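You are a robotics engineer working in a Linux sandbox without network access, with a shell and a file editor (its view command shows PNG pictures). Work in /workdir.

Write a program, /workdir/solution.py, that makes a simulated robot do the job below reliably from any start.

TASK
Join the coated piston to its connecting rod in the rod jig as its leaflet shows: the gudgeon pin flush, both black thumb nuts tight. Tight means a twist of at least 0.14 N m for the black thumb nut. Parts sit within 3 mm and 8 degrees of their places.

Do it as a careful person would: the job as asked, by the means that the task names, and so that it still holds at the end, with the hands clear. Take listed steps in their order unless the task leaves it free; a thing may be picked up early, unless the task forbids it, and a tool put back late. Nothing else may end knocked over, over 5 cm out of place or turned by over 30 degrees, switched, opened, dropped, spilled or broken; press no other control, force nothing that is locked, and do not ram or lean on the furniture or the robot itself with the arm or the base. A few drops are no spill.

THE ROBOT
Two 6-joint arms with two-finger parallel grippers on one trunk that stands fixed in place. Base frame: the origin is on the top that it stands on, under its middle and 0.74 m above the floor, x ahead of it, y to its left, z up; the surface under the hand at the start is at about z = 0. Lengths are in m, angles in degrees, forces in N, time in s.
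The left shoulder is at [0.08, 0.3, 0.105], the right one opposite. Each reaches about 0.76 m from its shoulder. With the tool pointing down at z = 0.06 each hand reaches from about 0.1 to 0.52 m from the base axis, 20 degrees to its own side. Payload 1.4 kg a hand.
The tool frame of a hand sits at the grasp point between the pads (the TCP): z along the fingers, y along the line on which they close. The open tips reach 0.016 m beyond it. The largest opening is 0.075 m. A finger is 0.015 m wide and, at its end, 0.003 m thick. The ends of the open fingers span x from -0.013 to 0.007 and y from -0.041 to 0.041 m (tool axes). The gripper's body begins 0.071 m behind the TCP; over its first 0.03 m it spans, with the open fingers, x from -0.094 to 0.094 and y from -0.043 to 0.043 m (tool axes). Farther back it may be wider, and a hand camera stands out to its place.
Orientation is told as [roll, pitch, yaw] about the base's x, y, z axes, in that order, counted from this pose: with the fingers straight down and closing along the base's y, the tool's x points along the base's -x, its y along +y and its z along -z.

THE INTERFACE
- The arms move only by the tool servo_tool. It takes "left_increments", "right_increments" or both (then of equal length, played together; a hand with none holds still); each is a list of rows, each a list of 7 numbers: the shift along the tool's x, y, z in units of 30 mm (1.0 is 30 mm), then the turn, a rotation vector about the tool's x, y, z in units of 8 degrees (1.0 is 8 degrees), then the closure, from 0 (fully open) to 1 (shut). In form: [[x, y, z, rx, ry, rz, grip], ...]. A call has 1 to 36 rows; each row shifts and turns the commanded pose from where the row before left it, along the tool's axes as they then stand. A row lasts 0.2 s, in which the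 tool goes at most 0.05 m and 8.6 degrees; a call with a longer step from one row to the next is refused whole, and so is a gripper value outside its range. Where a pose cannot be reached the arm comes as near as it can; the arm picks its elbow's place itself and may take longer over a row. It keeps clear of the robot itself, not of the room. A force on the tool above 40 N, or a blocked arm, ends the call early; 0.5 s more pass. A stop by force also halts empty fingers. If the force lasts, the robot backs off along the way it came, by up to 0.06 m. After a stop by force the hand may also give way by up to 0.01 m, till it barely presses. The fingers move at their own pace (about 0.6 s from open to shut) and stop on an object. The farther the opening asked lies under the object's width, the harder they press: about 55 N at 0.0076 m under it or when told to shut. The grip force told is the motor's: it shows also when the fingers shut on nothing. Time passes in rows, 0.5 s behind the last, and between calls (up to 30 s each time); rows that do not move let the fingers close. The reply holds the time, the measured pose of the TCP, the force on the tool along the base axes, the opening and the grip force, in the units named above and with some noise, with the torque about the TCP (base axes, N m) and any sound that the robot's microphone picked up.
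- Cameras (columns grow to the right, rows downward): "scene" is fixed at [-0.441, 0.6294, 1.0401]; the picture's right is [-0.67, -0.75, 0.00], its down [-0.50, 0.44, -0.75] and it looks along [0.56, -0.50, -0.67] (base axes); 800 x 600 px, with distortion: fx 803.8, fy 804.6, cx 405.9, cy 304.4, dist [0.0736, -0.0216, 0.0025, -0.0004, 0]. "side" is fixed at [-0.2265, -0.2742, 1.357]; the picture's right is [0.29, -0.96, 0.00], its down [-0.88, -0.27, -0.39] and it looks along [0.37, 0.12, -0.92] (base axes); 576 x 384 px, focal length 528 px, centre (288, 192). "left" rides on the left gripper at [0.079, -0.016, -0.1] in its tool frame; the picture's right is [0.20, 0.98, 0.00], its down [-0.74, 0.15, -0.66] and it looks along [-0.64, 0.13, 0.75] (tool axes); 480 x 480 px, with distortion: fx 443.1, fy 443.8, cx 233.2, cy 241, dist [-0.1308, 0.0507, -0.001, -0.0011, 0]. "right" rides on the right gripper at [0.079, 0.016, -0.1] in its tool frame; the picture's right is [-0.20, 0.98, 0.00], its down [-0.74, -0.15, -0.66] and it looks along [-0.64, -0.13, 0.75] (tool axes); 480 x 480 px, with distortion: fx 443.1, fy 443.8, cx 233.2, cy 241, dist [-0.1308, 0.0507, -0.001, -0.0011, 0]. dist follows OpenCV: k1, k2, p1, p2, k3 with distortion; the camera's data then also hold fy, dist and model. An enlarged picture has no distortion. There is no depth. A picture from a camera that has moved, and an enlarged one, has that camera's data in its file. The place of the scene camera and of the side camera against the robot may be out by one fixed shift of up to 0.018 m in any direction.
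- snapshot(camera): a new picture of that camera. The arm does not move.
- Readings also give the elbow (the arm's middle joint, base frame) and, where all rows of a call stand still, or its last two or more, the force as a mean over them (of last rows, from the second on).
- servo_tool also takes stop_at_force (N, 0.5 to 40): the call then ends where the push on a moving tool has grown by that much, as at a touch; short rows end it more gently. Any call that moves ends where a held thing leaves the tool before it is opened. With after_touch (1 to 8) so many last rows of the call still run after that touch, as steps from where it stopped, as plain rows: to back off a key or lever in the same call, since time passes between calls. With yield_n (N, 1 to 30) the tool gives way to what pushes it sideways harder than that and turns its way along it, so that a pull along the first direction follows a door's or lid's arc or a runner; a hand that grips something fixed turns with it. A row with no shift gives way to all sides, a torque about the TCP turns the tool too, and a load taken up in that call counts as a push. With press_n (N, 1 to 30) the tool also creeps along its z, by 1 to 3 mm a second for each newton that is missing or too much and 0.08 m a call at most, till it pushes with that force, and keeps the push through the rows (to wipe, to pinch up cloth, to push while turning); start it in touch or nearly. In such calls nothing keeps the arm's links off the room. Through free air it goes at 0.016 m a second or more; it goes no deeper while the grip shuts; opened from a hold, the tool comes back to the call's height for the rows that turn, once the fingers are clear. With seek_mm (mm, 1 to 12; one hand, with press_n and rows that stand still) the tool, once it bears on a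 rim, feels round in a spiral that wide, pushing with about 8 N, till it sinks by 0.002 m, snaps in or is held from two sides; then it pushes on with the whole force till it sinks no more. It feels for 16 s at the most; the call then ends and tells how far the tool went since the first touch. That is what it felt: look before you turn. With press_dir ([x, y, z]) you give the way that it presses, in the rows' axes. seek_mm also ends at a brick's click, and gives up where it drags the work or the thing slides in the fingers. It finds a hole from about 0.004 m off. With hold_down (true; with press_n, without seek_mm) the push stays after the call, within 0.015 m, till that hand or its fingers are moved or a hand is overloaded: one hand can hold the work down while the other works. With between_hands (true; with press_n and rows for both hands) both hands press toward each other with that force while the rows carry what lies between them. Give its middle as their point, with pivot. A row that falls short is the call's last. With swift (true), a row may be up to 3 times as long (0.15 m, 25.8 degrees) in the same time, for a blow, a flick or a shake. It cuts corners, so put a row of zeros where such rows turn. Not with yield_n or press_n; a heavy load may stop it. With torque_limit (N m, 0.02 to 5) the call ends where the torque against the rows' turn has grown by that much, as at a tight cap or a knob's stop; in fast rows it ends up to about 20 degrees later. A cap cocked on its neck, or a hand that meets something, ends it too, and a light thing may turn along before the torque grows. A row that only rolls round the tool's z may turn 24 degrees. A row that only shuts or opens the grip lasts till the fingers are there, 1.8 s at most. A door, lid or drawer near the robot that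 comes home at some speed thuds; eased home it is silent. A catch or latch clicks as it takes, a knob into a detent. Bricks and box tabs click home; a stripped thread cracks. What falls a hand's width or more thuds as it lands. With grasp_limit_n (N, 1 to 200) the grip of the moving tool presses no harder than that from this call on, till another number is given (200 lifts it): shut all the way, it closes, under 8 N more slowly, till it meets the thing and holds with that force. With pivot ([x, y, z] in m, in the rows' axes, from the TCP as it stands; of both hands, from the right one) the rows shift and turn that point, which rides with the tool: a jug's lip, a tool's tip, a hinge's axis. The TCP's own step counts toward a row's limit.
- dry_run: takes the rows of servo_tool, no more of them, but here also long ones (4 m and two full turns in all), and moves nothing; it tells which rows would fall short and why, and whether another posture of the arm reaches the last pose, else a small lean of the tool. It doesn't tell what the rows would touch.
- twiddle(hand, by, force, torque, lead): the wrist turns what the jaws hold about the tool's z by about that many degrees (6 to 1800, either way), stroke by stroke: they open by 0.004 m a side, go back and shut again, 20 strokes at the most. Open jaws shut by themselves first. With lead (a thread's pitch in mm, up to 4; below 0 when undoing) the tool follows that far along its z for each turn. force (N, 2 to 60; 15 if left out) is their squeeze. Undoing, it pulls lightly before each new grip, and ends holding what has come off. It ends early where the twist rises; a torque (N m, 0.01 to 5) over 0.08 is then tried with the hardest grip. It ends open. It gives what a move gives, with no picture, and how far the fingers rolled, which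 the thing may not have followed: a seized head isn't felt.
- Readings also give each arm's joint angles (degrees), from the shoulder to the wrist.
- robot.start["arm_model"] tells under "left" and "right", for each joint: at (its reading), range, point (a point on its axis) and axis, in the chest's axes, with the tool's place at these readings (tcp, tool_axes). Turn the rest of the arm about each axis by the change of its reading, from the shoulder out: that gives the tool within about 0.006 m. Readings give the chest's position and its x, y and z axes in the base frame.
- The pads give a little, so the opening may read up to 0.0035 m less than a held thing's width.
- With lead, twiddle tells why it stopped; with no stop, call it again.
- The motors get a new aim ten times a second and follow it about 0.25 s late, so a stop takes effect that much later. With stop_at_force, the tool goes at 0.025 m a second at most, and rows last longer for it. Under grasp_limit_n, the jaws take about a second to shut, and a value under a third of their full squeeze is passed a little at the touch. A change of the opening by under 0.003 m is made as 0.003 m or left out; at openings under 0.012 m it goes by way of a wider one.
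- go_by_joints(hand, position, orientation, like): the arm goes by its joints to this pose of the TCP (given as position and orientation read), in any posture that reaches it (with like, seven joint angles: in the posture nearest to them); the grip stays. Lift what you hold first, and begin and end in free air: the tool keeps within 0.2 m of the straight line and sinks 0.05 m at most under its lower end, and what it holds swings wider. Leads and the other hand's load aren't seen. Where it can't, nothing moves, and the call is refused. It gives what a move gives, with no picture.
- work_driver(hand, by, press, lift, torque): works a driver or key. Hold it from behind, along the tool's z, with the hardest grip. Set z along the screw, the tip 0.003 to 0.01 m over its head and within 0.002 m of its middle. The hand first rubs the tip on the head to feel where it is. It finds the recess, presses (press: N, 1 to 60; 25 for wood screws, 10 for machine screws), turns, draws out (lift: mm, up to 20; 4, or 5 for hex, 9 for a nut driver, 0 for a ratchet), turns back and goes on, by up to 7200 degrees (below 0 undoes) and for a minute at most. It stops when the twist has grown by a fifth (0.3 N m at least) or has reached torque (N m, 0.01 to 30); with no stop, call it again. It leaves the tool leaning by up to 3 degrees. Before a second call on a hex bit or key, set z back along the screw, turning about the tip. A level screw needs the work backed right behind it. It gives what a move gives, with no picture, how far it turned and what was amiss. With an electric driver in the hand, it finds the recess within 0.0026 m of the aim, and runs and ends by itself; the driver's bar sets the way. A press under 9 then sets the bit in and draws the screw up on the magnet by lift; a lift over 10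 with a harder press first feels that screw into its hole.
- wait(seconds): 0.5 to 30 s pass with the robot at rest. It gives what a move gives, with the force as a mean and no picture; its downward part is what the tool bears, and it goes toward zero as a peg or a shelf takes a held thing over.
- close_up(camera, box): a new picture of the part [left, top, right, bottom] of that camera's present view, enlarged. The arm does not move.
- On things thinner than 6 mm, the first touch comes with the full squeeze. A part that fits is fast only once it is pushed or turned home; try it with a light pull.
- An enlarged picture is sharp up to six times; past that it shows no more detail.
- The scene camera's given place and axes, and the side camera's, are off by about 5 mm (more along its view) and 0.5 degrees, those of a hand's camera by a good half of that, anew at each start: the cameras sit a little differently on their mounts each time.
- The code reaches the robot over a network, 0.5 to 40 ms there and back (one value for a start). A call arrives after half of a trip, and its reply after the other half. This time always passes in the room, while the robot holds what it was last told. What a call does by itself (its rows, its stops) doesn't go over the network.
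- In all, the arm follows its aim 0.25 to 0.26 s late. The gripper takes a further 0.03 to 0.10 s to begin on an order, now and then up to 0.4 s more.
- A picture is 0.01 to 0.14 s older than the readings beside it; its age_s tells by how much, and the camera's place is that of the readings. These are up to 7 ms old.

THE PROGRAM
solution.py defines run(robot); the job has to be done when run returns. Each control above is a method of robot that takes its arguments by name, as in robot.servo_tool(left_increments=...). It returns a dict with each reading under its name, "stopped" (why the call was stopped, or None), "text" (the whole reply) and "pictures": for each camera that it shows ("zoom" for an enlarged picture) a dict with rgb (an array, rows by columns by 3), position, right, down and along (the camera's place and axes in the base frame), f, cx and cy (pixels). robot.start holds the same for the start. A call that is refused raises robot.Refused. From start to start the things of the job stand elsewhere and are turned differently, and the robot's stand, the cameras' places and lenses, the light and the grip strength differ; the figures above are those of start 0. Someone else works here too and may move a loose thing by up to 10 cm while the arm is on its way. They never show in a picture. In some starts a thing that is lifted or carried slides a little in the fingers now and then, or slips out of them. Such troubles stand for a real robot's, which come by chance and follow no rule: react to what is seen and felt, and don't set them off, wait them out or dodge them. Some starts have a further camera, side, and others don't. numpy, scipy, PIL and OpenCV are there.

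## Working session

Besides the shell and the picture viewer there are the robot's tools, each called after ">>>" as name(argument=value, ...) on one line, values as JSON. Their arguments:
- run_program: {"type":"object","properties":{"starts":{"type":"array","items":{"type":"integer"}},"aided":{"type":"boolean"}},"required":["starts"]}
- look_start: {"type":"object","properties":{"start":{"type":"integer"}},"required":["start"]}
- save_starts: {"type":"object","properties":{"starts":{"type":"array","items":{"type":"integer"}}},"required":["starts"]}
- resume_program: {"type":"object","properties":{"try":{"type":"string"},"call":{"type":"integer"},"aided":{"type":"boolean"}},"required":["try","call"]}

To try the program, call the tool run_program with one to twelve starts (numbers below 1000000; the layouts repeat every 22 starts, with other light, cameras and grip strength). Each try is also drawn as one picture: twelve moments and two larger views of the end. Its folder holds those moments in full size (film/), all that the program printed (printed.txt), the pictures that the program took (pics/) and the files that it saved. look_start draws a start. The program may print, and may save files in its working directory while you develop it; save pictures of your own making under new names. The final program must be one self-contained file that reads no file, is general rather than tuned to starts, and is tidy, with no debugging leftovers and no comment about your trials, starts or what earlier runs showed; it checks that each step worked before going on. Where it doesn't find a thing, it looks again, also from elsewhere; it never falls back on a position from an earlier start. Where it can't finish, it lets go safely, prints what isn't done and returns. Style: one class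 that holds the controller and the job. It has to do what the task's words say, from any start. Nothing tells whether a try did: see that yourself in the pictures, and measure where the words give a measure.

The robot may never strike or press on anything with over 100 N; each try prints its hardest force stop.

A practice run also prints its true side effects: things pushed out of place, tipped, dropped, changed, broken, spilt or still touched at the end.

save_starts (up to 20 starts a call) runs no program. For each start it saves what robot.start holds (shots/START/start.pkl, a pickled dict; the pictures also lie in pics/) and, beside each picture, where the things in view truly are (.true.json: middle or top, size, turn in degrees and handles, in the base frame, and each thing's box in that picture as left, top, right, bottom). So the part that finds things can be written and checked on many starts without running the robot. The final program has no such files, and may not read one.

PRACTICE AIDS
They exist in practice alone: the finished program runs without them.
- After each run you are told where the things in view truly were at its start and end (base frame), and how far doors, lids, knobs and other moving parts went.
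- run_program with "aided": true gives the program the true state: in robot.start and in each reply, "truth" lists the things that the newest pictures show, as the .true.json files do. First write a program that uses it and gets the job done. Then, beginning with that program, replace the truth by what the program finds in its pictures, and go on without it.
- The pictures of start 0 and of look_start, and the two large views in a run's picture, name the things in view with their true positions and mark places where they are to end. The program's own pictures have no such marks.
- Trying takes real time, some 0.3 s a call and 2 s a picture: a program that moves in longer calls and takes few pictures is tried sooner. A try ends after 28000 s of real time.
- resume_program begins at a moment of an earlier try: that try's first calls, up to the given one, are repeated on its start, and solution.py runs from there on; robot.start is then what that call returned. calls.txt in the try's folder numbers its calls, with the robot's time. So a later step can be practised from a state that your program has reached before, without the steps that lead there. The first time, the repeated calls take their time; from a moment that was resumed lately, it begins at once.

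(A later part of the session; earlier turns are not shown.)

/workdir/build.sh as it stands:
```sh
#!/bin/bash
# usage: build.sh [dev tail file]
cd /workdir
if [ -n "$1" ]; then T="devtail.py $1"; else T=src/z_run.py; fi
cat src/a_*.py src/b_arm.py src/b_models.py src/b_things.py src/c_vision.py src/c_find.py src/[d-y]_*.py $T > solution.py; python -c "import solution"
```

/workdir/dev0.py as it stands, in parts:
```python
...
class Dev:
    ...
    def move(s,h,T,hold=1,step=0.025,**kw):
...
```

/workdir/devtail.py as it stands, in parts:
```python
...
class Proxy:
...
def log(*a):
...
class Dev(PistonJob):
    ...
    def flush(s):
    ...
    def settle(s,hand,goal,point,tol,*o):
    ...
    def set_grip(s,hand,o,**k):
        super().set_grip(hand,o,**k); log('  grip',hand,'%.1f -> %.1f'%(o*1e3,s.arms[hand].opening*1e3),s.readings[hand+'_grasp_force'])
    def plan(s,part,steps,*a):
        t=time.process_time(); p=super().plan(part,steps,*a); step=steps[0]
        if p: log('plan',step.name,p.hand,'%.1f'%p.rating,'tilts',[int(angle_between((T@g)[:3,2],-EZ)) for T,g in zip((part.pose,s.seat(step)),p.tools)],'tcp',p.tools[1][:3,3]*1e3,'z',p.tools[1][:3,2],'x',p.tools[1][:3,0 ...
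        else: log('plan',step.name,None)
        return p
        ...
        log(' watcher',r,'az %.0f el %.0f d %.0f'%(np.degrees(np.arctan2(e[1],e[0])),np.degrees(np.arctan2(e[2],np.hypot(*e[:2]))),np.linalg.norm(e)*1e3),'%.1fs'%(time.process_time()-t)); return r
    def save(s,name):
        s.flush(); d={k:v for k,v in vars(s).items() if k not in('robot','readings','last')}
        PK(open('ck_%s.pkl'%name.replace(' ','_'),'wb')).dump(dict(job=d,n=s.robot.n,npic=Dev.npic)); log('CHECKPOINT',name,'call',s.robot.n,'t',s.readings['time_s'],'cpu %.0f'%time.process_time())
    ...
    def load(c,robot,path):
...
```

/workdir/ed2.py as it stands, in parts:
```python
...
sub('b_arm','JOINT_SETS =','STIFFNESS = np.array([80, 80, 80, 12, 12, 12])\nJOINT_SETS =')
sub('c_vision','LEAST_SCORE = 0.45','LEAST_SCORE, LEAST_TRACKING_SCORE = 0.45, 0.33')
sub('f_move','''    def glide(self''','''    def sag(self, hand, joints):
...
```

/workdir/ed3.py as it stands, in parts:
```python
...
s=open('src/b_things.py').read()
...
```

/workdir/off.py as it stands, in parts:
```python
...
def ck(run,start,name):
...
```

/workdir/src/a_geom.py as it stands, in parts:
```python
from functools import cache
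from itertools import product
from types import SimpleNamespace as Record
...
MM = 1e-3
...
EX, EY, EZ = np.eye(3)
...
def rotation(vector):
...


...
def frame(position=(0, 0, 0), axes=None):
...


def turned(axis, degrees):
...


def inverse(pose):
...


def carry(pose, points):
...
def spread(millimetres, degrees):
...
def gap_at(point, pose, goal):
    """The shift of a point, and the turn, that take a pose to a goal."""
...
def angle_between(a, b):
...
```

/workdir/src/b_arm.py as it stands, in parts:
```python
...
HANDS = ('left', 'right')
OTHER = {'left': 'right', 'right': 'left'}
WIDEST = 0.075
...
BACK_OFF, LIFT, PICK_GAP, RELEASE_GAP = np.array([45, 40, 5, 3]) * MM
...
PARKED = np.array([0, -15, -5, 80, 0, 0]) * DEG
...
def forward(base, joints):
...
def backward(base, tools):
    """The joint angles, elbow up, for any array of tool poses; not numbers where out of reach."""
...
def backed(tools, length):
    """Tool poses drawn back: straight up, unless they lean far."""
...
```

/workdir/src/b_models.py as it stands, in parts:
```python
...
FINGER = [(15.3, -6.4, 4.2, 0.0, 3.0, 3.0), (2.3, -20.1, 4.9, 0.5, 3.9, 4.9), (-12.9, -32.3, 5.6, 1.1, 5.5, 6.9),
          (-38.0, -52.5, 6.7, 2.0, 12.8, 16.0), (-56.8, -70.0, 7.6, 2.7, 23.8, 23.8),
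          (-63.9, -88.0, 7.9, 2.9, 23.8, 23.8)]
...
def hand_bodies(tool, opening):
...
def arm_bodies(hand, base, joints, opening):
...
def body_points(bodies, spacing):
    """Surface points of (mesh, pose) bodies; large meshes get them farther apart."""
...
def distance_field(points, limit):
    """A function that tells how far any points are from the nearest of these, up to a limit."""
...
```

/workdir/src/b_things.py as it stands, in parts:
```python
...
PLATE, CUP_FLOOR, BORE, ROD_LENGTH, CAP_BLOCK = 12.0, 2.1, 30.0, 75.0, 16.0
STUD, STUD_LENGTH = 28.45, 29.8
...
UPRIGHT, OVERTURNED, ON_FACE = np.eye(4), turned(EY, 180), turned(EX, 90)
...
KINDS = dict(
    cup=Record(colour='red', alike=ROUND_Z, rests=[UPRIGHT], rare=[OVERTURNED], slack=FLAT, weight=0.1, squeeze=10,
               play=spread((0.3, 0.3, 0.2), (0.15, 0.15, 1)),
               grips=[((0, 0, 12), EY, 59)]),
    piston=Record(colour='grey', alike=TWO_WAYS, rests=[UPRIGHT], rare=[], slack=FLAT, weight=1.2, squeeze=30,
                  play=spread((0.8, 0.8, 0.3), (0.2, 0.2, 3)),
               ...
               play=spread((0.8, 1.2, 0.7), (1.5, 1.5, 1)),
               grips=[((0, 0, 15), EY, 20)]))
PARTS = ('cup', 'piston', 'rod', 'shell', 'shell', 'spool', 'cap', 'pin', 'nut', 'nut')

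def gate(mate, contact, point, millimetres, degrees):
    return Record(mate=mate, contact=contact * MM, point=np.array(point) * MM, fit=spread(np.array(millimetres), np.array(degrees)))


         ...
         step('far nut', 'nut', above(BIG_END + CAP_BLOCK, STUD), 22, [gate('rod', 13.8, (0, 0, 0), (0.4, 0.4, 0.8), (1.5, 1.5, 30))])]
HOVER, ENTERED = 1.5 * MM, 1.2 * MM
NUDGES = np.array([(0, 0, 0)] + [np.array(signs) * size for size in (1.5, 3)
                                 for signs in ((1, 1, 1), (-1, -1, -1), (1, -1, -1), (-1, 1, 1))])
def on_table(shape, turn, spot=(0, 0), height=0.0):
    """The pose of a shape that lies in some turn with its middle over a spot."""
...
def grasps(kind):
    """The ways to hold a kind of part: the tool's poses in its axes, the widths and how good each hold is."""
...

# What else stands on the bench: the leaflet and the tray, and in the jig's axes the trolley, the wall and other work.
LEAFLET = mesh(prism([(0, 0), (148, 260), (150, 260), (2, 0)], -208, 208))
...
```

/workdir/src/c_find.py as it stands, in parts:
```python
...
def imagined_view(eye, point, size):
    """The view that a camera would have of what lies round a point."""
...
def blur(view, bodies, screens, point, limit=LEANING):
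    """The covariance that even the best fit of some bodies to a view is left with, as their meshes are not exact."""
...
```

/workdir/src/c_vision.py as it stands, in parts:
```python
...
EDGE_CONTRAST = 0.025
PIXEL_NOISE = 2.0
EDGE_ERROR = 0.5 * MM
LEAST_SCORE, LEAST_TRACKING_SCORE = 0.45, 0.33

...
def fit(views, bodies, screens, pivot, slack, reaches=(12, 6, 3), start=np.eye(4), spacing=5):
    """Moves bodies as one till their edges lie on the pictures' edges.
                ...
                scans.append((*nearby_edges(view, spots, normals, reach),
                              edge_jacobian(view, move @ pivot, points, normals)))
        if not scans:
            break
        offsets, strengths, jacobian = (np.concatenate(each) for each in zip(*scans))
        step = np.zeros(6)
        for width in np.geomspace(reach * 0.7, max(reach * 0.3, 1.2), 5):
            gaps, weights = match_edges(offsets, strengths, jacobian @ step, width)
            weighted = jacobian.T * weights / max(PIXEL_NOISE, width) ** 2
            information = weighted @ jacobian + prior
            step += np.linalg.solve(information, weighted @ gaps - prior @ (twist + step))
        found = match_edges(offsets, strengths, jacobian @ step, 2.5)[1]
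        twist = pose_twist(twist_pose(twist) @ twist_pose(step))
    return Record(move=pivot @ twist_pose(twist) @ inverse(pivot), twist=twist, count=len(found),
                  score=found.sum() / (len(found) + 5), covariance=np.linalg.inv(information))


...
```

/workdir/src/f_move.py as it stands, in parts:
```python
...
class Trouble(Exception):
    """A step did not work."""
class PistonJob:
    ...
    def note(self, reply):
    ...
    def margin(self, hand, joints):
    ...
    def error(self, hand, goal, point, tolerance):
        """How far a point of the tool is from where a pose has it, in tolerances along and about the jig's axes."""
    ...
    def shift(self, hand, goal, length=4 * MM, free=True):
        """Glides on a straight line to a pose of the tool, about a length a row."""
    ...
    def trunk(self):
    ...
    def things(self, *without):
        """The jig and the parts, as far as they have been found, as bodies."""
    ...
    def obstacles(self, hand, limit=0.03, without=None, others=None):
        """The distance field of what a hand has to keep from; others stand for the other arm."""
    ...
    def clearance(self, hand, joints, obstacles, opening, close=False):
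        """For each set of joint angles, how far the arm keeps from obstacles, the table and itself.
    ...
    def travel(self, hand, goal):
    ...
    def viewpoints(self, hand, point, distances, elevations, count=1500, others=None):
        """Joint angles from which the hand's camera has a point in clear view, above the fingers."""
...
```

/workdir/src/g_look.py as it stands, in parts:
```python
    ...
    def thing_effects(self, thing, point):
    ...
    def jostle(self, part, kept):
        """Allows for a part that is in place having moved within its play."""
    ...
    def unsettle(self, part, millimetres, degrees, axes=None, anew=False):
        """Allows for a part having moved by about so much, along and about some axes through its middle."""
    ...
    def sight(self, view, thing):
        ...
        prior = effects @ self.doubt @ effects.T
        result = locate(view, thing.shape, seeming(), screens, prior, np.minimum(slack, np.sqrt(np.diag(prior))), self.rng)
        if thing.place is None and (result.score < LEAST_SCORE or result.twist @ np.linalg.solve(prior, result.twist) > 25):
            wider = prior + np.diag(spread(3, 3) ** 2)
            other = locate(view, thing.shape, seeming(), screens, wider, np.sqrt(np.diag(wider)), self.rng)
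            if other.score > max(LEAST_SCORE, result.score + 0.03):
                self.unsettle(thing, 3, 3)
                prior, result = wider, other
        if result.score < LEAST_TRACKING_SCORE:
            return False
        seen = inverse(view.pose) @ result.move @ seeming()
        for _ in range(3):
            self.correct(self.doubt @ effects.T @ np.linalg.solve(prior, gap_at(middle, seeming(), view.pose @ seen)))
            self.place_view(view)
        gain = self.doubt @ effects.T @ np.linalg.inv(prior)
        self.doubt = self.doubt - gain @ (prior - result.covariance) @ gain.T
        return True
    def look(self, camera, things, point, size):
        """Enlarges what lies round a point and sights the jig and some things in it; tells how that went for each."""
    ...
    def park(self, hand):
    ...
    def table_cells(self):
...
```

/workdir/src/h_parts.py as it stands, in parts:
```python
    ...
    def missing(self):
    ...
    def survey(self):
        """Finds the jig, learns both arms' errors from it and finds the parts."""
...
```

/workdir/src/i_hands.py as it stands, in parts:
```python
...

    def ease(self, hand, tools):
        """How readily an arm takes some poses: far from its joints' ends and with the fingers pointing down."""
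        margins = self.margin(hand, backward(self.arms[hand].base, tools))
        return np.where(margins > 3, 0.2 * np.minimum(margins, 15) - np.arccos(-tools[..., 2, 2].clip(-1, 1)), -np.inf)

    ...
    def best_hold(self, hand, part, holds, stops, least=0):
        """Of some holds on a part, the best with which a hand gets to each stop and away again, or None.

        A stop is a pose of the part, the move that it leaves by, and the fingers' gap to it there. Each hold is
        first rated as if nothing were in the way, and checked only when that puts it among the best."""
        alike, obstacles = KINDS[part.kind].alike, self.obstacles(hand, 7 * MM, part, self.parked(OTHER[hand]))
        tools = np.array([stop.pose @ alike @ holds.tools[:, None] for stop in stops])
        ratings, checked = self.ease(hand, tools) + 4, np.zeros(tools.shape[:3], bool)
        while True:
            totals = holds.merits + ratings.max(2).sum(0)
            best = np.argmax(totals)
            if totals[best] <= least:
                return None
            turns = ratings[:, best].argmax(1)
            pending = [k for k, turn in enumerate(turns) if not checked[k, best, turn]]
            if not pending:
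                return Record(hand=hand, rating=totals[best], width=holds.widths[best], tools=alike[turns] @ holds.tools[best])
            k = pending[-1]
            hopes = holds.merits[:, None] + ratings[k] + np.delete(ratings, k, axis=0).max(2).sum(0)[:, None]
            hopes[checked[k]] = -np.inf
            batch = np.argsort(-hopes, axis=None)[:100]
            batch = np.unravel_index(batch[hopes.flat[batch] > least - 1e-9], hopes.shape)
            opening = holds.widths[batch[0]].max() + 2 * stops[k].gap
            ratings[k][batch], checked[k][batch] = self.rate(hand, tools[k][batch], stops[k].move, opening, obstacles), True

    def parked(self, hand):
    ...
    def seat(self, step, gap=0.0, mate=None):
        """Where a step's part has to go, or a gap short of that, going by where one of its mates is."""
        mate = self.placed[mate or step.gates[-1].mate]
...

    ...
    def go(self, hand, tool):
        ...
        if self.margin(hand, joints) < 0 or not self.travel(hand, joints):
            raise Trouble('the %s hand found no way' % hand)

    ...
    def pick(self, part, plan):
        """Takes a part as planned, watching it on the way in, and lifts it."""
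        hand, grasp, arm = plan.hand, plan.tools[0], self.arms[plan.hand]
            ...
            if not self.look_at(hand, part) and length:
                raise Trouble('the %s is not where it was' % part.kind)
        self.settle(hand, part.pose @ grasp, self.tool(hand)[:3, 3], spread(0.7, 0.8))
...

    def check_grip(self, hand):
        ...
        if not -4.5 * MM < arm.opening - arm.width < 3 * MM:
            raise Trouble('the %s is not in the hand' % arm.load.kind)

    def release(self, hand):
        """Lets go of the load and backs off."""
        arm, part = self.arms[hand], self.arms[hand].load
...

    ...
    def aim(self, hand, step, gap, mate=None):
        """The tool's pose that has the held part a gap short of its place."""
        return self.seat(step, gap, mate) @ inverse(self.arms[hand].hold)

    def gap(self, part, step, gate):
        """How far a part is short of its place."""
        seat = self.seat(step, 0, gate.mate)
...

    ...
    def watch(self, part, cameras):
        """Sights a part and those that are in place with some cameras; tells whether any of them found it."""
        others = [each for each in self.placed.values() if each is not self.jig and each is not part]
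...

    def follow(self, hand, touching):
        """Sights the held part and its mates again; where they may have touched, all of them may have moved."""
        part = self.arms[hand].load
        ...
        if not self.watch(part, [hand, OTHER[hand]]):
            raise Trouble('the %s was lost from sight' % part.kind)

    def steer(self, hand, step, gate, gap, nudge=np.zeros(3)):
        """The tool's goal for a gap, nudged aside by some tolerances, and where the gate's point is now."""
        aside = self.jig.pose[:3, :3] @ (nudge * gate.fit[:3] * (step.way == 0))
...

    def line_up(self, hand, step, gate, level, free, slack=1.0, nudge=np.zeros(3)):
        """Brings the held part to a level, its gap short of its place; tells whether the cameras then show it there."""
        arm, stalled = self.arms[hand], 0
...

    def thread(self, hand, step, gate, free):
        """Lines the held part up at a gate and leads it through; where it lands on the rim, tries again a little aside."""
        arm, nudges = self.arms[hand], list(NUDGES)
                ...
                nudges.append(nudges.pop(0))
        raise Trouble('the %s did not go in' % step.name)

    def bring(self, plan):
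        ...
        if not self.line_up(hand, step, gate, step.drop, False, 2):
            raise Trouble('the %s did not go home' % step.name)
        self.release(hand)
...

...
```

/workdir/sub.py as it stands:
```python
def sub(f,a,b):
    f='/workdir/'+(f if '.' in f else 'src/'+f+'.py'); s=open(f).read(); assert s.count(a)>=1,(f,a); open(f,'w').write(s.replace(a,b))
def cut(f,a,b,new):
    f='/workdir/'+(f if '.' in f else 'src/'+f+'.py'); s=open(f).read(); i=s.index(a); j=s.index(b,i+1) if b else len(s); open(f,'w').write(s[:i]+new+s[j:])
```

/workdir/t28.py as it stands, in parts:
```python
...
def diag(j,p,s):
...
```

```bash
cd /workdir && python -c "
import pickle; s=pickle.load(open('shots/0/start.pkl','rb')); print(s['arm_model']['right']['range'])" && cat > ed5.py <<'E'
from sub import *
sub('c_vision','LEAST_SCORE, LEAST_TRACKING_SCORE = 0.45, 0.33','LEAST_SCORE = 0.45')
sub('c_vision','PIXEL_NOISE = 2.0\n','')
sub('c_vision','weights / max(PIXEL_NOISE, width) ** 2','weights / (0.7 * width) ** 2')
sub('g_look','if result.score < LEAST_TRACKING_SCORE:','if result.score < LEAST_SCORE - 0.04:')
cut('b_things','def gate(mate','HOVER, ENTERED','''def gate(mate, contact, lead, millimetres, degrees):
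    return Record(mate=mate, contact=contact * MM, lead=lead * MM, fit=spread(millimetres, degrees))


def step(name, kind, place, run, gates, drop=1, ways=(EZ,), back=BACK_OFF):
    return [Record(name=name, kind=kind, place=place, way=way, run=run * MM, drop=drop * MM, back=back,
                   gates=[Record(point=-each.lead * way @ place[:3, :3], **vars(each)) for each in gates]) for way in ways]


def above(height, aside=0):
    return frame((aside * MM, 0, height * MM))


# The leaflet's steps, each with its ways. A part's place is given in the jig's axes. It comes in along a way (the run,
# mm) and is let go the drop (mm) short of its place. At a gate, so many mm short of its place, it meets a close fit with
# a mate: there a point that leads it by so many mm has to be lined up within so many mm and degrees, in the jig's axes.
SMALL_END = PLATE + CUP_FLOOR + BORE
BIG_END = SMALL_END + ROD_LENGTH
STUD_GATE = gate('rod', STUD_LENGTH - CAP_BLOCK, 0, (0.4, 0.4, 0.8), (2, 2, 30))
STEPS = [step('cup', 'cup', above(PLATE), 102, [gate('jig', 3, 0, (0.45, 0.45, 0.8), (0.8, 0.8, 30))], 0.5),
         step('piston', 'piston', above(PLATE + CUP_FLOOR), 100, [gate('cup', 11.6, 0, (0.5, 0.5, 0.8), 0.9)]),
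         step('rod', 'rod', above(SMALL_END), 50,
              [gate('piston', 23.2, 11, (1.2, 0.4, 0.8), 1.1), gate('jig', 9.6, -53, (0.35, 0.8, 0.8), 0.8)]),
         step('gudgeon pin', 'pin', above(SMALL_END), 65, [gate('piston', 49, 25, (0.6, 1, 0.6), (0.9, 30, 0.9))], 20, (EY, -EY)),
         step('lower shell', 'shell', above(BIG_END), 56, [gate('rod', 10.4, 10, (1, 0.3, 0.8), (1, 1.5, 0.7))]),
         step('journal', 'spool', above(BIG_END), 52, [gate('lower shell', 8.4, 0, (1, 0.35, 0.8), (0.9, 30, 0.9))]),
         step('upper shell', 'shell', above(BIG_END) @ OVERTURNED, 38, [gate('journal', 8.4, 0, (1, 0.35, 0.8), (1, 1.5, 0.9))], 4),
         step('cap', 'cap', above(BIG_END), 42, [gate('rod', STUD_LENGTH, 0, (0.35, 0.35, 0.8), (0.8, 0.6, 0.5))], 4),
         step('near nut', 'nut', above(BIG_END + CAP_BLOCK, -STUD), 20, [STUD_GATE], 14, back=6 * MM),
         step('far nut', 'nut', above(BIG_END + CAP_BLOCK, STUD), 20, [STUD_GATE], 14, back=6 * MM)]
PUSH_GATE = Record(mate='piston', point=np.zeros(3), fit=spread((1, 0.4, 1), 3))
FLUSH = 0.8 * MM
''')
sub('b_things','grips=[((0, 0, 15), EY, 20)]','grips=[((0, 0, 14), EY, 20)]')
sub('b_things','''# What else stands''','''@cache
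def pushes():
    """The ways in which shut fingers can stand against the end of the pin, in the form of grasps."""
    tips, found = body_points(hand_bodies(np.eye(4), 0)[:2], MM), []
    for slant, side in product(range(0, 65, 10), range(0, 360, 30)):
        tool = turned(EX, 90 + slant) @ turned(EZ, side) @ frame((MM, 0, -FINGER[0][0] * MM))
        x, y, z = carry(tool, tips).T
        found.append((frame((0, 25 * MM - y[np.hypot(x, z) < 7 * MM].min(), 0)) @ tool, 0, 6 - slant / 20))
    return Record(**dict(zip(('tools', 'widths', 'merits'), map(np.array, zip(*found)))))


# What else stands''')
cut('i_hands','    def ease(self',None,open('new_hands.txt').read())
E
cat > new_hands.txt <<'E'
    def ease(self, hand, tools):
        """How readily an arm takes some poses: far from its joints' ends and with the fingers pointing down."""
        margins = self.margin(hand, backward(self.arms[hand].base, tools))
        return np.where(margins > 2, 0.2 * np.minimum(margins, 15) - np.arccos(-tools[..., 2, 2].clip(-1, 1)), -np.inf)

    def rate(self, hand, tools, stop, opening, obstacles):
        """How well a hand gets to each of some poses at a stop and away, either backing off or by the stop's move."""
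        ways = [tools] + [way for share in (1, 0.5, 0.2) for way in (frame(share * stop.move) @ tools, backed(tools, share * stop.back))]
        ratings, room = self.ease(hand, np.array(ways)).min(0), np.full(len(tools), np.inf)
        for way in ways:
            left = np.isfinite(ratings) & (room > 2 * MM)
            if left.any():
                joints = backward(self.arms[hand].base, way[left])
                room[left] = np.minimum(room[left], self.clearance(hand, joints, obstacles, opening, close=True))
        return np.where(room > 2 * MM, ratings + np.minimum(0.65 * room / MM, 4), -np.inf)

    def best_hold(self, hand, part, holds, stops, obstacles, least):
        """Of some holds on a part, the best with which a hand gets to each stop and away again, or None.

        A stop is a pose of the part, the move that it leaves by, how far the empty hand backs off and the fingers' gap
        to it there. Each hold is first rated as if nothing were in the way, and checked only when that puts it ahead."""
        alike = KINDS[part.kind].alike
        tools = np.array([stop.pose @ alike @ holds.tools[:, None] for stop in stops])
        ratings, checked = self.ease(hand, tools) + 4, np.zeros(tools.shape[:3], bool)
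        while True:
            totals = holds.merits + ratings.max(2).sum(0)
            best = np.argmax(totals)
            if totals[best] <= least:
                return None
            turns = ratings[:, best].argmax(1)
            pending = [k for k, turn in enumerate(turns) if not checked[k, best, turn]]
            if not pending:
                return Record(hand=hand, part=part, stops=stops, rating=totals[best], width=holds.widths[best],
                              tools=alike[turns] @ holds.tools[best])
            k = pending[-1]
            hopes = holds.merits[:, None] + ratings[k] + np.delete(ratings, k, axis=0).max(2).sum(0)[:, None]
            hopes[checked[k]] = -np.inf
            batch = np.argsort(-hopes, axis=None)[:100]
            batch = np.unravel_index(batch[hopes.flat[batch] > least - 1e-9], hopes.shape)
            opening = holds.widths[batch[0]].max() + 2 * stops[k].gap
            ratings[k][batch], checked[k][batch] = self.rate(hand, tools[k][batch], stops[k], opening, obstacles), True

    def surroundings(self, part):
        """For each hand, what it has to keep from while it handles a part and the other one is parked."""
        return {hand: self.obstacles(hand, 7 * MM, part, arm_bodies(other, self.arms[other].base, PARKED, WIDEST))
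                for hand, other in OTHER.items()}

    def choose(self, part, holds, courses, surroundings):
        """The best hand and hold for a part, on the best of some courses of stops, or None."""
        best = None
        for hand, stops in product(HANDS, courses):
            best = self.best_hold(hand, part, holds, stops, surroundings[hand], best.rating if best else 0) or best
        return best

    def seat(self, step, gap=0.0, mate=None):
        """Where a step's part has to go, or a gap short of that, going by where one of its mates is."""
        mate = self.placed[mate or step.gates[-1].mate]
        axes = mate.pose @ inverse(mate.place)
        if mate.kind not in ('piston', 'rod'):
            axes = frame(mate.pose[:3, 3] - carry(self.jig.pose, mate.place[:3, 3])) @ self.jig.pose
        return axes @ frame(step.way * gap) @ step.place

    def table_stop(self, pose):
        return Record(pose=pose, move=EZ * LIFT, back=BACK_OFF, gap=PICK_GAP)

    def jig_stop(self, step, gap):
        pose = self.seat(step, gap)
        return Record(pose=pose, move=self.seat(step, step.run)[:3, 3] - pose[:3, 3], back=step.back, gap=RELEASE_GAP, step=step)

    def plan(self, part, pose, ways, surroundings):
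        """The best hand, hold and way to take a part from a pose to its place, or None."""
        holds = grasps(part.kind)
        if part.kind == 'nut':
            square = (holds.tools[:, 2, 2] < -0.98) & (np.abs(np.linalg.inv(holds.tools)[:, 0] @ [0, 0, 14 * MM, 1]) < MM)
            holds = Record(tools=holds.tools[square], widths=holds.widths[square],
                           merits=holds.merits[square] - 25 * np.abs(holds.tools[square, 0, 2]))
        return self.choose(part, holds, [[self.table_stop(pose), self.jig_stop(step, step.drop)] for step in ways], surroundings)

    def free_poses(self, part, rests):
        """Poses in which a part could lie on a free spot of the table, the roomier and more central ones rather first."""
        cells = self.table_cells()
        bodies = [*self.room.values(), *self.trunk(), *self.things(part)]
        room = distance_field(body_points(bodies, 4 * MM), 0.1)(cells + 5 * MM * EZ) - part.shape.radius
        merits = np.minimum(room, 0.04) - 0.2 * np.linalg.norm(cells - [0.26, -0.04, 0], axis=1)
        while (room > 0.012).any():
            spot = cells[np.argmax(np.where(room > 0.012, merits + self.rng.normal(0, 0.015, len(cells)), -np.inf))]
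            yield on_table(part.shape, turned(EZ, self.rng.uniform(0, 360)) @ rests[self.rng.integers(len(rests))], spot)

    def plan_relay(self, part, ways):
        """A plan to put a part down where it can be taken to its place from; failing that, in another turn; or None."""
        kind, surroundings, options = KINDS[part.kind], self.surroundings(part), []
        for k, pose in enumerate(islice(self.free_poses(part, kind.rests + kind.rare), 120)):
            onward = self.plan(part, pose, ways, surroundings)
            if onward or (k > 80 and angle_between(pose[2, :3], part.pose[2, :3]) > 45):
                leg = self.choose(part, grasps(part.kind), [[self.table_stop(part.pose), self.table_stop(pose)]], surroundings)
                options += [(leg.rating + (2 * onward.rating if onward else 0), k, leg)] if leg else []
            if len(options) > 4:
                break
        return max(options)[2] if options else None

    # ------------------------------------------------------------ taking a part and putting it down

    def go(self, hand, tool):
        joints = backward(self.arms[hand].base, tool)
        if self.margin(hand, joints) < -1 or not self.travel(hand, joints):
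            raise Trouble('the %s hand found no way' % hand)

    def look_at(self, camera, part, others=()):
        middle = carry(part.pose, part.shape.middle)
        return self.look(camera, [*others, part], middle, 2 * part.shape.radius + 0.05)[-1]

    def pick(self, plan):
        """Takes a part as planned, watching it on the way in, and lifts it."""
        hand, part, grasp, arm = plan.hand, plan.part, plan.tools[0], self.arms[plan.hand]
        self.park(OTHER[hand])
        self.set_grip(hand, plan.width + 2 * PICK_GAP)
        self.go(hand, backed(part.pose @ grasp, BACK_OFF))
        self.unsettle(part, [2, 2, 0], [0, 0, 3])
        for length in (BACK_OFF, 18 * MM, 0):
            goal = backed(part.pose @ grasp, length)
            if length < BACK_OFF:
                self.shift(hand, backed(goal, 3 * MM * (length == 0)))
                self.settle(hand, goal, goal[:3, 3], spread(1.0 if length == 0 else 2.0, 1.2), length > 0)
            if not self.look_at(hand, part) and length:
                raise Trouble('the %s is not where it was' % part.kind)
        self.settle(hand, part.pose @ grasp, self.tool(hand)[:3, 3], spread(0.7, 0.8), False)
        self.set_grip(hand, 0, grasp_limit_n=KINDS[part.kind].squeeze)
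        hold = inverse(self.tool(hand)) @ part.pose
        pinched = carry(hold, grasp[:3, 3])
        upright = rotation(np.cross(hold[:3, :3] @ grasp[:3, 1], EY))
        hold = frame(pinched * [1, 0, 1], upright) @ frame(-pinched) @ hold
        arm.load, arm.hold, arm.width = part, hold @ grasp @ inverse(plan.tools[1]), plan.width
        self.note(self.readings)
        self.unsettle(part, [1.5, 0.7, 1.5], [1.5, 3, 1.5], self.tool(hand)[:3, :3], anew=True)
        self.check_grip(hand)
        self.shift(hand, frame(plan.stops[0].move) @ self.tool(hand))
        self.check_grip(hand)
        self.look_at(hand, part)

    def check_grip(self, hand):
        arm = self.arms[hand]
        if not -4.5 * MM < arm.opening - arm.width < 3 * MM:
            raise Trouble('the %s is not in the hand' % arm.load.kind)

    def carry_to(self, hand, pose):
        """Takes the held part through the air to a pose; it may slide in the fingers on the way."""
        arm = self.arms[hand]
        self.go(hand, pose @ inverse(arm.hold))
        self.check_grip(hand)
        self.unsettle(arm.load, [1, 0.2, 1], [0.5, 2, 0.5], self.tool(hand)[:3, :3])
        self.look_at(hand, arm.load)

    def release(self, hand, back=BACK_OFF):
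        """Lets go of the load and backs off."""
        arm, part = self.arms[hand], self.arms[hand].load
        self.set_grip(hand, arm.width + 2 * RELEASE_GAP)
        arm.load = None
        self.unsettle(part, [1, 1, 2], 2, anew=True)
        self.shift(hand, backed(self.tool(hand), back), 3 * MM, False)

    def put_down(self, hand, pose):
        arm, part = self.arms[hand], self.arms[hand].load
        self.carry_to(hand, frame(EZ * LIFT) @ pose)
        for height in (12 * MM, 4 * MM):
            self.shift(hand, frame(EZ * height) @ pose @ inverse(arm.hold))
        self.settle(hand, pose @ inverse(arm.hold), pose[:3, 3], spread((3, 3, 0.8), 1.5), False, 8)
        self.release(hand)
        self.unsettle(part, [4, 4, 0], [0, 0, 5])
        if not self.look_at(hand, part):
            raise Trouble('the %s did not stay where it was put' % part.kind)

    # ------------------------------------------------------------ bringing a part to its place

    def aim(self, hand, step, gap, mate=None):
        """The tool's pose that has the held part a gap short of its place."""
        return self.seat(step, gap, mate) @ inverse(self.arms[hand].hold)

    def gap(self, part, step, gate):
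        """How far a part is short of its place."""
        seat = self.seat(step, 0, gate.mate)
        return (carry(part.pose, gate.point) - carry(seat, gate.point)) @ seat[:3, :3] @ step.place[:3, :3].T @ step.way

    def post_watcher(self, hand, tools, part, pose, gate):
        """Brings the other hand's camera to where it adds most to what is known of how a part stands to a gate.

        The part will be at a pose then and the hand at the first of some poses, all of which the camera keeps clear of."""
        arm, other = self.arms[hand], OTHER[hand]
        worker = [arm_bodies(hand, arm.base, joints, arm.opening) for joints in backward(arm.base, np.array([*tools, self.tool(hand)]))
                  if np.isfinite(joints).all()]
        shown, mates = (part.shape, pose), [(each.shape, each.pose) for each in self.placed.values()]
        middle, point, scales = carry(pose, part.shape.middle), carry(pose, gate.point), self.scales(gate.fit)
        effects = self.thing_effects(part, point) - self.thing_effects(self.placed[gate.mate], point)
        known = np.linalg.inv(effects @ self.doubt @ effects.T + np.diag(0.2 * gate.fit ** 2))

        def cost(joints):
            view = imagined_view((forward(self.arms[other].base, joints) @ self.arms[other].mount)[:3, 3], middle,
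                                 2 * part.shape.radius + 0.05)
            left = blur(view, [shown], worker[0] + mates, point) + blur(view, mates, worker[0] + [shown], point)
            return np.trace(scales @ np.linalg.inv(known + np.linalg.inv(left)) @ scales.T)

        options = self.viewpoints(other, middle, (0.19, 0.3), (0, 55), 8000, sum(worker, [shown]))[:120]
        return any(self.travel(other, joints) for joints in sorted(options, key=cost)[:4])

    def watch_gate(self, hand, step, gate):
        final = self.aim(hand, step, step.drop)
        tools = [self.aim(hand, step, gate.contact + HOVER), final, backed(final, step.back)]
        self.post_watcher(hand, tools, self.arms[hand].load, self.seat(step, gate.contact + HOVER), gate)
        self.follow(hand, False)

    def watch(self, part, cameras):
        """Sights a part and those that are in place with some cameras; tells whether any of them found it."""
        others = [each for each in self.placed.values() if each is not self.jig and each is not part]
        return any([self.look_at(camera, part, others) for camera in cameras])

    def jostle_mates(self, kept=0.95):
        for mate in self.placed.values():
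            if mate is not self.jig:
                self.jostle(mate, kept)

    def follow(self, hand, touching):
        """Sights the held part and its mates again; where they may have touched, all of them may have moved."""
        part = self.arms[hand].load
        self.unsettle(part, np.array([0.1, 0.03, 0.1]) * (1 + 2 * touching), 0.15 + 0.3 * touching, self.tool(hand)[:3, :3])
        if touching:
            self.jostle_mates()
        self.check_grip(hand)
        if not self.watch(part, [hand, OTHER[hand]]):
            raise Trouble('the %s was lost from sight' % part.kind)

    def steer(self, hand, step, gate, gap, nudge=np.zeros(3)):
        """The tool's goal for a gap, nudged aside by some tolerances, and where the gate's point is now."""
        aside = self.jig.pose[:3, :3] @ (nudge * gate.fit[:3] * (step.way == 0))
        return frame(aside) @ self.aim(hand, step, gap, gate.mate), carry(self.arms[hand].load.pose, gate.point)

    def line_up(self, hand, step, gate, level, free, slack=1.0, nudge=np.zeros(3)):
        """Brings the held part to a level, its gap short of its place; tells whether the cameras then show it there."""
        arm, stalled = self.arms[hand], 0
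        loose = np.maximum(gate.fit, spread(1.2, 1.2)) if free else 2 * gate.fit
        for _ in range(20):
            gap, breaks = self.gap(arm.load, step, gate), arm.breaks.copy()
            if np.linalg.norm(self.error(hand, *self.steer(hand, step, gate, level, nudge), slack * gate.fit)) < 1.4:
                return True
            if free and np.linalg.norm(self.error(hand, *self.steer(hand, step, gate, gap), loose)) > 2.5 and gap > level + 3 * MM:
                self.settle(hand, *self.steer(hand, step, gate, gap), loose)
            elif free and gap > level + 6 * MM:
                self.shift(hand, self.aim(hand, step, max(gap - 0.03, level + 0.3 * (gap - level)), gate.mate), 3 * MM)
            else:
                goal = max(level, gap - 4 * MM)
                tolerance = slack * gate.fit if goal == level else loose
                if not self.settle(hand, *self.steer(hand, step, gate, goal, nudge), tolerance, free, 16 if free else 8):
                    arm.breaks = breaks
                    stalled += gap > level + 2 * MM and self.gap(arm.load, step, gate) > gap - MM
            self.follow(hand, not free)
            if stalled > 2:
                break
        return False

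    def thread(self, hand, step, gate, free):
        """Lines the held part up at a gate and leads it through; where it lands on the rim, tries again a little aside."""
        arm, nudges = self.arms[hand], list(NUDGES)
        for _ in range(12):
            self.line_up(hand, step, gate, gate.contact + HOVER, free, nudge=nudges[0])
            if self.gap(arm.load, step, gate) > gate.contact + 3 * HOVER:
                break
            breaks = arm.breaks.copy()
            self.settle(hand, *self.steer(hand, step, gate, gate.contact - 2 * ENTERED, nudges[0]), 1.4 * gate.fit, False, 6)
            arm.breaks = breaks
            self.follow(hand, True)
            gap = self.gap(arm.load, step, gate)
            if gap < gate.contact - ENTERED:
                return
            if np.linalg.norm(self.error(hand, *self.steer(hand, step, gate, gap, nudges[0]), gate.fit)) < 1.5:
                nudges.append(nudges.pop(0))
        raise Trouble('the %s did not go in' % step.name)

    def approach(self, hand, step, gate, free):
        """Brings the held part near a gate, and sights it there from two sides."""
        self.watch_gate(hand, step, gate)
        if self.gap(self.arms[hand].load, step, gate) > gate.contact + 4 * HOVER:
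            self.line_up(hand, step, gate, gate.contact + 3 * HOVER, free, 2.5)
        self.watch_gate(hand, step, gate)

    def set_in(self, hand, step):
        """Leads the held part through its gates and lets it go."""
        part = self.arms[hand].load
        for gate in step.gates:
            self.approach(hand, step, gate, gate is step.gates[0])
            self.thread(hand, step, gate, gate is step.gates[0])
        if not self.line_up(hand, step, gate, step.drop, False, 2):
            raise Trouble('the %s did not go home' % step.name)
        self.release(hand, step.back)
        self.jostle_mates(0.8)
        if step.way[2]:
            part.pose = frame(-EZ * self.gap(part, step, gate)) @ part.pose

    def confirm(self, part, step):
        """Checks that a part sits in its place."""
        seen = self.watch(part, HANDS)
        off = gap_at(part.pose[:3, 3], part.pose, self.seat(step)) / np.maximum(spread(2, 4), step.gates[-1].fit)
        if not seen or np.abs(off).max() > 1:
            raise Trouble('the %s does not sit right' % step.name)
        part.place, self.placed[step.name] = step.place, part
        self.jostle(part, 0)
        self.watch(part, HANDS)

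    # ------------------------------------------------------------ the pin

    def push_home(self, part, ways):
        """Pushes the pin in with shut fingers, from whichever side it stands out, till it is flush."""
        beyond = 0
        for _ in range(6):
            seen = self.watch(part, HANDS)
            gap, step = max(((self.gap(part, step, PUSH_GATE), step) for step in ways), key=lambda each: each[0])
            if seen and gap < FLUSH:
                return
            stop = self.jig_stop(step, 3 * MM)
            stop.move, stop.back, stop.gap = stop.move * (gap + 0.012) / step.run, 0, 0
            plan = self.choose(part, pushes(), [[stop]], self.surroundings(part))
            if not plan:
                break
            hand, tools = plan.hand, [self.seat(step, level) @ plan.tools[0] for level in (0, gap + 0.012)]
            self.park(OTHER[hand])
            self.set_grip(hand, 0, grasp_limit_n=15)
            self.go(hand, tools[1])
            self.post_watcher(hand, tools, part, self.seat(step, 2 * MM), PUSH_GATE)
            levels = [gap + 0.01, *np.linspace(gap + 3 * MM, 2 * MM, int(gap / (4 * MM)) + 2), -beyond]
            for level in levels:
                self.watch(self.placed['piston'], HANDS)
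                goal = self.seat(step, level) @ plan.tools[0]
                self.settle(hand, goal, self.seat(step, level)[:3, 3], PUSH_GATE.fit * (1 if level <= 0 else 1.5), level > gap + 5 * MM, 10)
                part.pose = self.seat(step, min(gap, level + beyond))
                self.jostle_mates()
            self.shift(hand, tools[1], 3 * MM, False)
            self.unsettle(part, [0.5, 1.5, 0.5], 1, self.jig.pose[:3, :3], anew=True)
        raise Trouble('the pin could not be pushed flush')

    # ------------------------------------------------------------ the steps

    def loose(self, kind):
        return [part for part in self.parts if part.kind == kind and part.place is None]

    def fetch(self, ways):
        """Takes a part for a step in a hold that it can be set in with, by way of the table where it has to."""
        for _ in range(4):
            parts = [part for part in self.loose(ways[0].kind) if part.pose is not None]
            plans = list(filter(None, [self.plan(part, part.pose, ways, self.surroundings(part)) for part in parts]))
            direct, plans = bool(plans), plans or list(filter(None, [self.plan_relay(part, ways) for part in parts]))
            if not plans:
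                break
            plan = max(plans, key=lambda each: each.rating)
            self.pick(plan)
            if direct:
                return plan
            self.put_down(plan.hand, plan.stops[1].pose)
        raise Trouble('no way was found to take the %s' % ways[0].name)

    def do(self, ways):
        plan = self.fetch(ways)
        hand, part, step = plan.hand, plan.part, plan.stops[1].step
        self.carry_to(hand, self.seat(step, step.run))
        if part.kind == 'nut':
            self.screw_on(hand, step)
        else:
            self.set_in(hand, step)
        if part.kind == 'pin':
            self.push_home(part, ways)
        self.confirm(part, step)
E
python ed5.py; sed -n 1,12p src/a_geom.py
cat > ed6.py <<'E'
from sub import *
sub('a_geom','from itertools import product','from itertools import islice, product')
cut('devtail.py','    def plan(s','    def save','''    def pick(s,p):
        s.step=getattr(p.stops[1],'step',None); s.gate=s.step and s.step.gates[0]
        log('PICK',p.part.kind,s.step.name if s.step else 'RELAY',p.hand,'%.1f'%p.rating,'at',p.part.pose[:3,3]*1e3,'tilts',[int(angle_between((st.pose@g)[:3,2],-EZ)) for st,g in zip(p.stops,p.tools)],'tcp',p.tools[1][:3,3]*1e3,'z',p.tools[1][:3,2],'x',p.tools[1][:3,0],'way',s.step and s.step.way,'cpu %.0f'%time.process_time()); return super().pick(p)
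    def post_watcher(s,hand,tools,part,pose,gate):
        s.gate=gate; r=super().post_watcher(hand,tools,part,pose,gate); o=OTHER[hand]
        e=s.jig.pose[:3,:3].T@((s.tool(o)@s.arms[o].mount)[:3,3]-carry(pose,gate.point))
        log(' watcher',r,'az %.0f el %.0f d %.0f'%(np.degrees(np.arctan2(e[1],e[0])),np.degrees(np.arctan2(e[2],np.hypot(*e[:2]))),np.linalg.norm(e)*1e3)); return r
    def thread(s,hand,step,gate,free): log(' thread',gate.mate,gate.contact*1e3); r=super().thread(hand,step,gate,free); log(' through'); return r
    def screw_on(s,hand,step):
        gate=step.gates[0]; arm=s.arms[hand]; part=arm.load
        s.approach(hand,step,gate,True); s.line_up(hand,step,gate,gate.contact+HOVER,True)
        for k in range(3):
            s.settle(hand,*s.steer(hand,step,gate,s.gap(part,step,gate)-3.5*MM),1.4*gate.fit,False,6); s.follow(hand,True)
        log('joints',s.readings[hand+'_joint angles'])
        for k in range(8):
            g=s.gap(part,step,gate)
            r=s.note(s.robot.twiddle(hand=hand,by=[360,720,1800][min(k,2)],force=15,torque=0.2,lead=1.0)); arm.command=None; arm.grip=1-arm.opening/WIDEST
            if arm.load: arm.load=None; part.pose=s.seat(step,g)
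            log('TWIDDLE',r['text'].replace('\\n',' | ')[:1500]); s.unsettle(part,[.5,.5,3],1,anew=True); s.jostle_mates(.8); s.watch(part,HANDS); s.watch(part,HANDS)
            if r['stopped'] and s.gap(part,step,gate)<1.5*MM: break
        s.set_grip(hand,.04); s.shift(hand,backed(s.tool(hand),step.back),3*MM,False)
''')
E
python ed6.py
cat > dev5.py <<'E'
@guarded
def run(robot,box):
    j=Dev(Proxy(robot)); box.append(j); j.survey(); log('missing',[p.kind for p in j.missing()],list(j.room)); j.save('survey')
    for st in STEPS:
        try: j.do(st)
        except Trouble as e:
            log('TROUBLE',e); print(st[0].name,e); j.save('fail')
            if st[0].kind!='pin' or any(a.load for a in j.arms.values()): return
        j.save(st[0].name)
E
./build.sh dev5.py && cat > t43.py <<'E'
from off import *
for st in map(int,sys.argv[2:]):
    j=ck(int(sys.argv[1]),st,'survey'); 
    for a in j.arms.values(): a.read=PARKED.copy()
    for ways in STEPS:
        t=time.time(); parts=j.loose(ways[0].kind); ps=[p for p in (j.plan(q,q.pose,ways,j.surroundings(q)) for q in parts) if p]; tag=''
        if not ps: ps=[p for p in (j.plan_relay(q,ways) for q in parts) if p]; tag='RELAY'
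        p=max(ps,key=lambda p:p.rating) if ps else None
        print(st,ways[0].name,tag,p and (p.hand,round(p.rating,1),[int(angle_between((s.pose@g)[:3,2],-EZ)) for s,g in zip(p.stops,p.tools)],(p.tools[1][:3,3]*1e3).round().tolist()),'%.0fs'%(time.time()-t))
        q=p.part if p else parts[0]; 
        if q.kind=='pin':
          for step in ways:
            stop=j.jig_stop(step,3*MM); stop.move,stop.back,stop.gap=stop.move*.032/step.run,0,0
            p=j.choose(q,pushes(),[[stop]],j.surroundings(q)); print('  push',step.way,p and (p.hand,round(p.rating,1),p.tools[0][:3,2],p.tools[0][:3,1]))
        q.pose=j.seat(ways[0]); q.place=ways[0].place; j.placed[ways[0].name]=q
E
python t43.py 14 0 3
```

```text
[[-148.0, 173.0], [-88.0, 118.0], [0.0, 0.0], [2.0, 175.0], [-88.0, 88.0], [2.0, 178.0], [-118.0, 118.0]]
from functools import cache
from itertools import product
from types import SimpleNamespace as Record

import cv2
import numpy as np
from scipy.linalg import block_diag
from scipy.ndimage import maximum_filter
from scipy.sparse.csgraph import dijkstra
from scipy.spatial import ConvexHull, cKDTree
from scipy.spatial.transform import Rotation

0 cup  ('right', np.float64(17.8), [14, 15], [-3.0, 0.0, 22.0]) 2s
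0 piston  ('right', np.float64(21.5), [15, 15], [-4.0, 0.0, 46.0]) 0s
0 rod  ('left', np.float64(13.9), [5, 95], [0.0, 10.0, 89.0]) 0s
0 gudgeon pin  ('left', np.float64(17.7), [29, 70], [-8.0, -17.0, 3.0]) 5s
  push [0. 1. 0.] ('left', np.float64(9.8), array([-0.09, -0.98, -0.15]), array([ 0.01,  0.15, -0.99]))
  push [-0. -1. -0.] ('right', np.float64(9.5), array([ 0.  ,  0.94, -0.34]), array([-0.5 ,  0.3 ,  0.81]))
0 lower shell  ('right', np.float64(19.8), [20, 20], [10.0, 0.0, -0.0]) 1s
0 journal  ('right', np.float64(19.9), [17, 20], [-4.0, 0.0, 3.0]) 0s
0 upper shell  ('right', np.float64(12.8), [18, 20], [14.0, 0.0, -27.0]) 0s
0 cap  ('right', np.float64(17.6), [10, 10], [27.0, 0.0, 19.0]) 0s
0 near nut  ('right', np.float64(18.2), [0, 0], [0.0, 0.0, 18.0]) 0s
0 far nut  ('right', np.float64(15.8), [4, 5], [-0.0, -1.0, 22.0]) 0s
3 cup  ('right', np.float64(17.8), [14, 15], [-3.0, 0.0, 22.0]) 1s
3 piston  ('left', np.float64(18.3), [44, 45], [-7.0, 0.0, 50.0]) 0s
3 rod RELAY ('left', np.float64(17.9), [5, 5], [0.0, 10.0, 29.0]) 1s
3 gudgeon pin  ('right', np.float64(17.3), [42, 45], [-0.0, -25.0, 7.0]) 3s
  push [0. 1. 0.] ('left', np.float64(9.8), array([-0.11, -0.98, -0.13]), array([ 0.17, -0.15,  0.97]))
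  push [-0. -1. -0.] ('right', np.float64(9.5), array([ 0.  ,  0.94, -0.34]), array([-0.5 ,  0.3 ,  0.81]))
3 lower shell  ('right', np.float64(19.8), [15, 15], [-21.0, 0.0, 0.0]) 1s
3 journal  ('right', np.float64(21.7), [1, 20], [-4.0, 0.0, 3.0]) 0s
3 upper shell  ('right', np.float64(13.0), [19, 20], [14.0, 0.0, -27.0]) 0s
3 cap  ('right', np.float64(19.4), [20, 20], [-34.0, 0.0, 20.0]) 0s
3 near nut  ('right', np.float64(18.2), [0, 0], [0.0, 0.0, 18.0]) 0s
3 far nut  ('right', np.float64(15.0), [5, 5], [-0.0, 0.0, 18.0]) 0s
```

>>> run_program(starts=[0,1,3,4,5,6])

```text
start 0: the program ran to its end; ended at 830 s after 602 calls; force stops 0; side effects: rod pin is still touched; picture: runs/024_start0/film.png
truly, at the start (base frame, m): 
truly, at the end (base frame, m): 
gudgeon pin the gudgeon pin did not go in
cpu 93

start 1: the program ran to its end; ended at 849 s after 693 calls; force stops 0; side effects: rod pin is still touched; picture: runs/024_start1/film.png
truly, at the start (base frame, m): 
truly, at the end (base frame, m): 
gudgeon pin the pin was lost from sight
cpu 99

start 3: the program ran to its end; ended at 713 s after 528 calls; force stops 0; side effects: rod pin is still touched; picture: runs/024_start3/film.png
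truly, at the start (base frame, m): 
truly, at the end (base frame, m): 
gudgeon pin the gudgeon pin did not go home
cpu 80

start 4: the program ran to its end; ended at 791 s after 582 calls; force stops 0; side effects: rod pin is still touched; picture: runs/024_start4/film.png
truly, at the start (base frame, m): 
truly, at the end (base frame, m): 
gudgeon pin the gudgeon pin did not go home
cpu 83

start 5: the program ran to its end; ended at 228 s after 118 calls; force stops 0; side effects: none; picture: runs/024_start5/film.png
truly, at the start (base frame, m): 
truly, at the end (base frame, m): 
piston the piston is not where it was
cpu 27

start 6: the program ran to its end; ended at 331 s after 172 calls; force stops 0; side effects: none; picture: runs/024_start6/film.png
truly, at the start (base frame, m): 
truly, at the end (base frame, m): 
piston the piston is not where it was
cpu 40
```

```bash
cd /workdir && for s in 0 1 3 4 5 6; do echo == $s; grep -E "CHECKPOINT|TROUBLE|Error|PICK" runs/024_start$s/log.txt | cut -c1-110; done
```

```text
== 0
CHECKPOINT survey call 86 t 202.8 cpu 27
PICK cup cup right 17.8 at [302.79  70.93   0.15] tilts [14, 15] tcp [-2.67  0.   21.95] z [ 0.26  0.   -0.97]
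CHECKPOINT cup call 163 t 296.4 cpu 35
PICK piston piston right 21.5 at [149.11 128.48   0.18] tilts [15, 15] tcp [-4.01  0.   46.38] z [ 0.26  0.   
CHECKPOINT piston call 306 t 447.3 cpu 55
PICK rod rod left 13.8 at [385.94  76.15   7.64] tilts [5, 95] tcp [ 0.   10.   89.11] z [ 0.   -1.    0.09] x
CHECKPOINT rod call 409 t 574.2 cpu 72
PICK pin gudgeon pin right 16.7 at [ 128.01 -183.57    8.46] tilts [18, 17] tcp [  1.86 -17.77  10.56] z [-0.1
TROUBLE the gudgeon pin did not go in
CHECKPOINT fail call 602 t 830.2 cpu 93
== 1
CHECKPOINT survey call 52 t 124.4 cpu 16
PICK cup cup right 17.8 at [103.9  108.75   0.23] tilts [14, 15] tcp [-2.67  0.   21.95] z [ 0.26  0.   -0.97]
CHECKPOINT cup call 300 t 392.6 cpu 31
PICK piston piston left 21.0 at [212.46 198.12   0.26] tilts [30, 30] tcp [-4.75  0.   45.22] z [ 0.5   0.   -
CHECKPOINT piston call 400 t 508.7 cpu 46
PICK rod rod left 16.2 at [321.57 108.48   7.7 ] tilts [0, 90] tcp [ 0.  10.3 90. ] z [ 0. -1.  0.] x [ 0. -0.
CHECKPOINT rod call 553 t 676.0 cpu 64
PICK pin gudgeon pin right 18.6 at [ 332.4  -269.85    8.44] tilts [4, 19] tcp [-3.52 18.    9.68] z [ 0.34  0
TROUBLE the pin was lost from sight
CHECKPOINT fail call 693 t 848.5 cpu 99
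== 3
CHECKPOINT survey call 55 t 133.2 cpu 17
PICK cup cup right 17.8 at [174.87 -21.84   0.08] tilts [14, 15] tcp [-2.67  0.   21.95] z [ 0.26  0.   -0.97]
CHECKPOINT cup call 111 t 202.0 cpu 25
PICK piston piston left 18.4 at [289.59 182.91   0.28] tilts [44, 45] tcp [-7.28  0.   50.28] z [ 0.71  0.   -
CHECKPOINT piston call 283 t 394.4 cpu 41
PICK rod RELAY left 17.9 at [381.84 112.85   7.96] tilts [5, 5] tcp [ 0.   10.26 29.1 ] z [ 0.   -1.    0.09] 
PICK rod rod left 18.7 at [231.96  32.96   8.57] tilts [0, 90] tcp [ 0.   8.3 90. ] z [ 0. -1.  0.] x [ 0. -0.
CHECKPOINT rod call 445 t 600.2 cpu 62
PICK pin gudgeon pin right 15.5 at [ 552.61 -388.33    8.06] tilts [40, 39] tcp [ -0.   -24.62   7.89] z [ 0. 
TROUBLE the gudgeon pin did not go home
CHECKPOINT fail call 528 t 712.2 cpu 80
== 4
CHECKPOINT survey call 60 t 149.6 cpu 17
PICK cup cup right 17.8 at [ 62.13 -97.48   0.15] tilts [14, 15] tcp [-2.67  0.   21.95] z [ 0.26  0.   -0.97]
CHECKPOINT cup call 169 t 276.0 cpu 28
PICK piston piston left 21.0 at [252.25 150.78   0.38] tilts [29, 30] tcp [-4.75  0.   45.22] z [ 0.5   0.   -
CHECKPOINT piston call 264 t 400.1 cpu 41
PICK rod rod left 17.2 at [342.3   98.71   7.65] tilts [0, 90] tcp [ 0.  10.3 90. ] z [ 0. -1.  0.] x [ 0. -0.
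CHECKPOINT rod call 439 t 625.9 cpu 59
PICK pin gudgeon pin right 18.1 at [ 331.64 -292.36    8.05] tilts [4, 30] tcp [-5.15 18.    8.92] z [ 0.5   0
TROUBLE the gudgeon pin did not go home
CHECKPOINT fail call 582 t 789.8 cpu 83
== 5
CHECKPOINT survey call 56 t 147.7 cpu 17
PICK cup cup right 17.8 at [ 155.31 -150.89    0.21] tilts [14, 15] tcp [-2.67  0.   21.95] z [ 0.26  0.   -0.
CHECKPOINT cup call 114 t 213.0 cpu 25
PICK piston piston right 21.6 at [235.79 -34.69   0.04] tilts [9, 10] tcp [-3.7   0.   46.71] z [ 0.17  0.   -
TROUBLE the piston is not where it was
CHECKPOINT fail call 118 t 227.9 cpu 27
== 6
CHECKPOINT survey call 96 t 228.6 cpu 30
PICK cup cup right 17.8 at [153.75 -97.71   0.04] tilts [14, 15] tcp [-2.67  0.   21.95] z [ 0.26  0.   -0.97]
CHECKPOINT cup call 168 t 316.5 cpu 39
PICK piston piston left 20.7 at [231.59 146.91   0.41] tilts [29, 30] tcp [-4.75  0.   45.22] z [ 0.5   0.   -
TROUBLE the piston is not where it was
CHECKPOINT fail call 172 t 330.6 cpu 40
```

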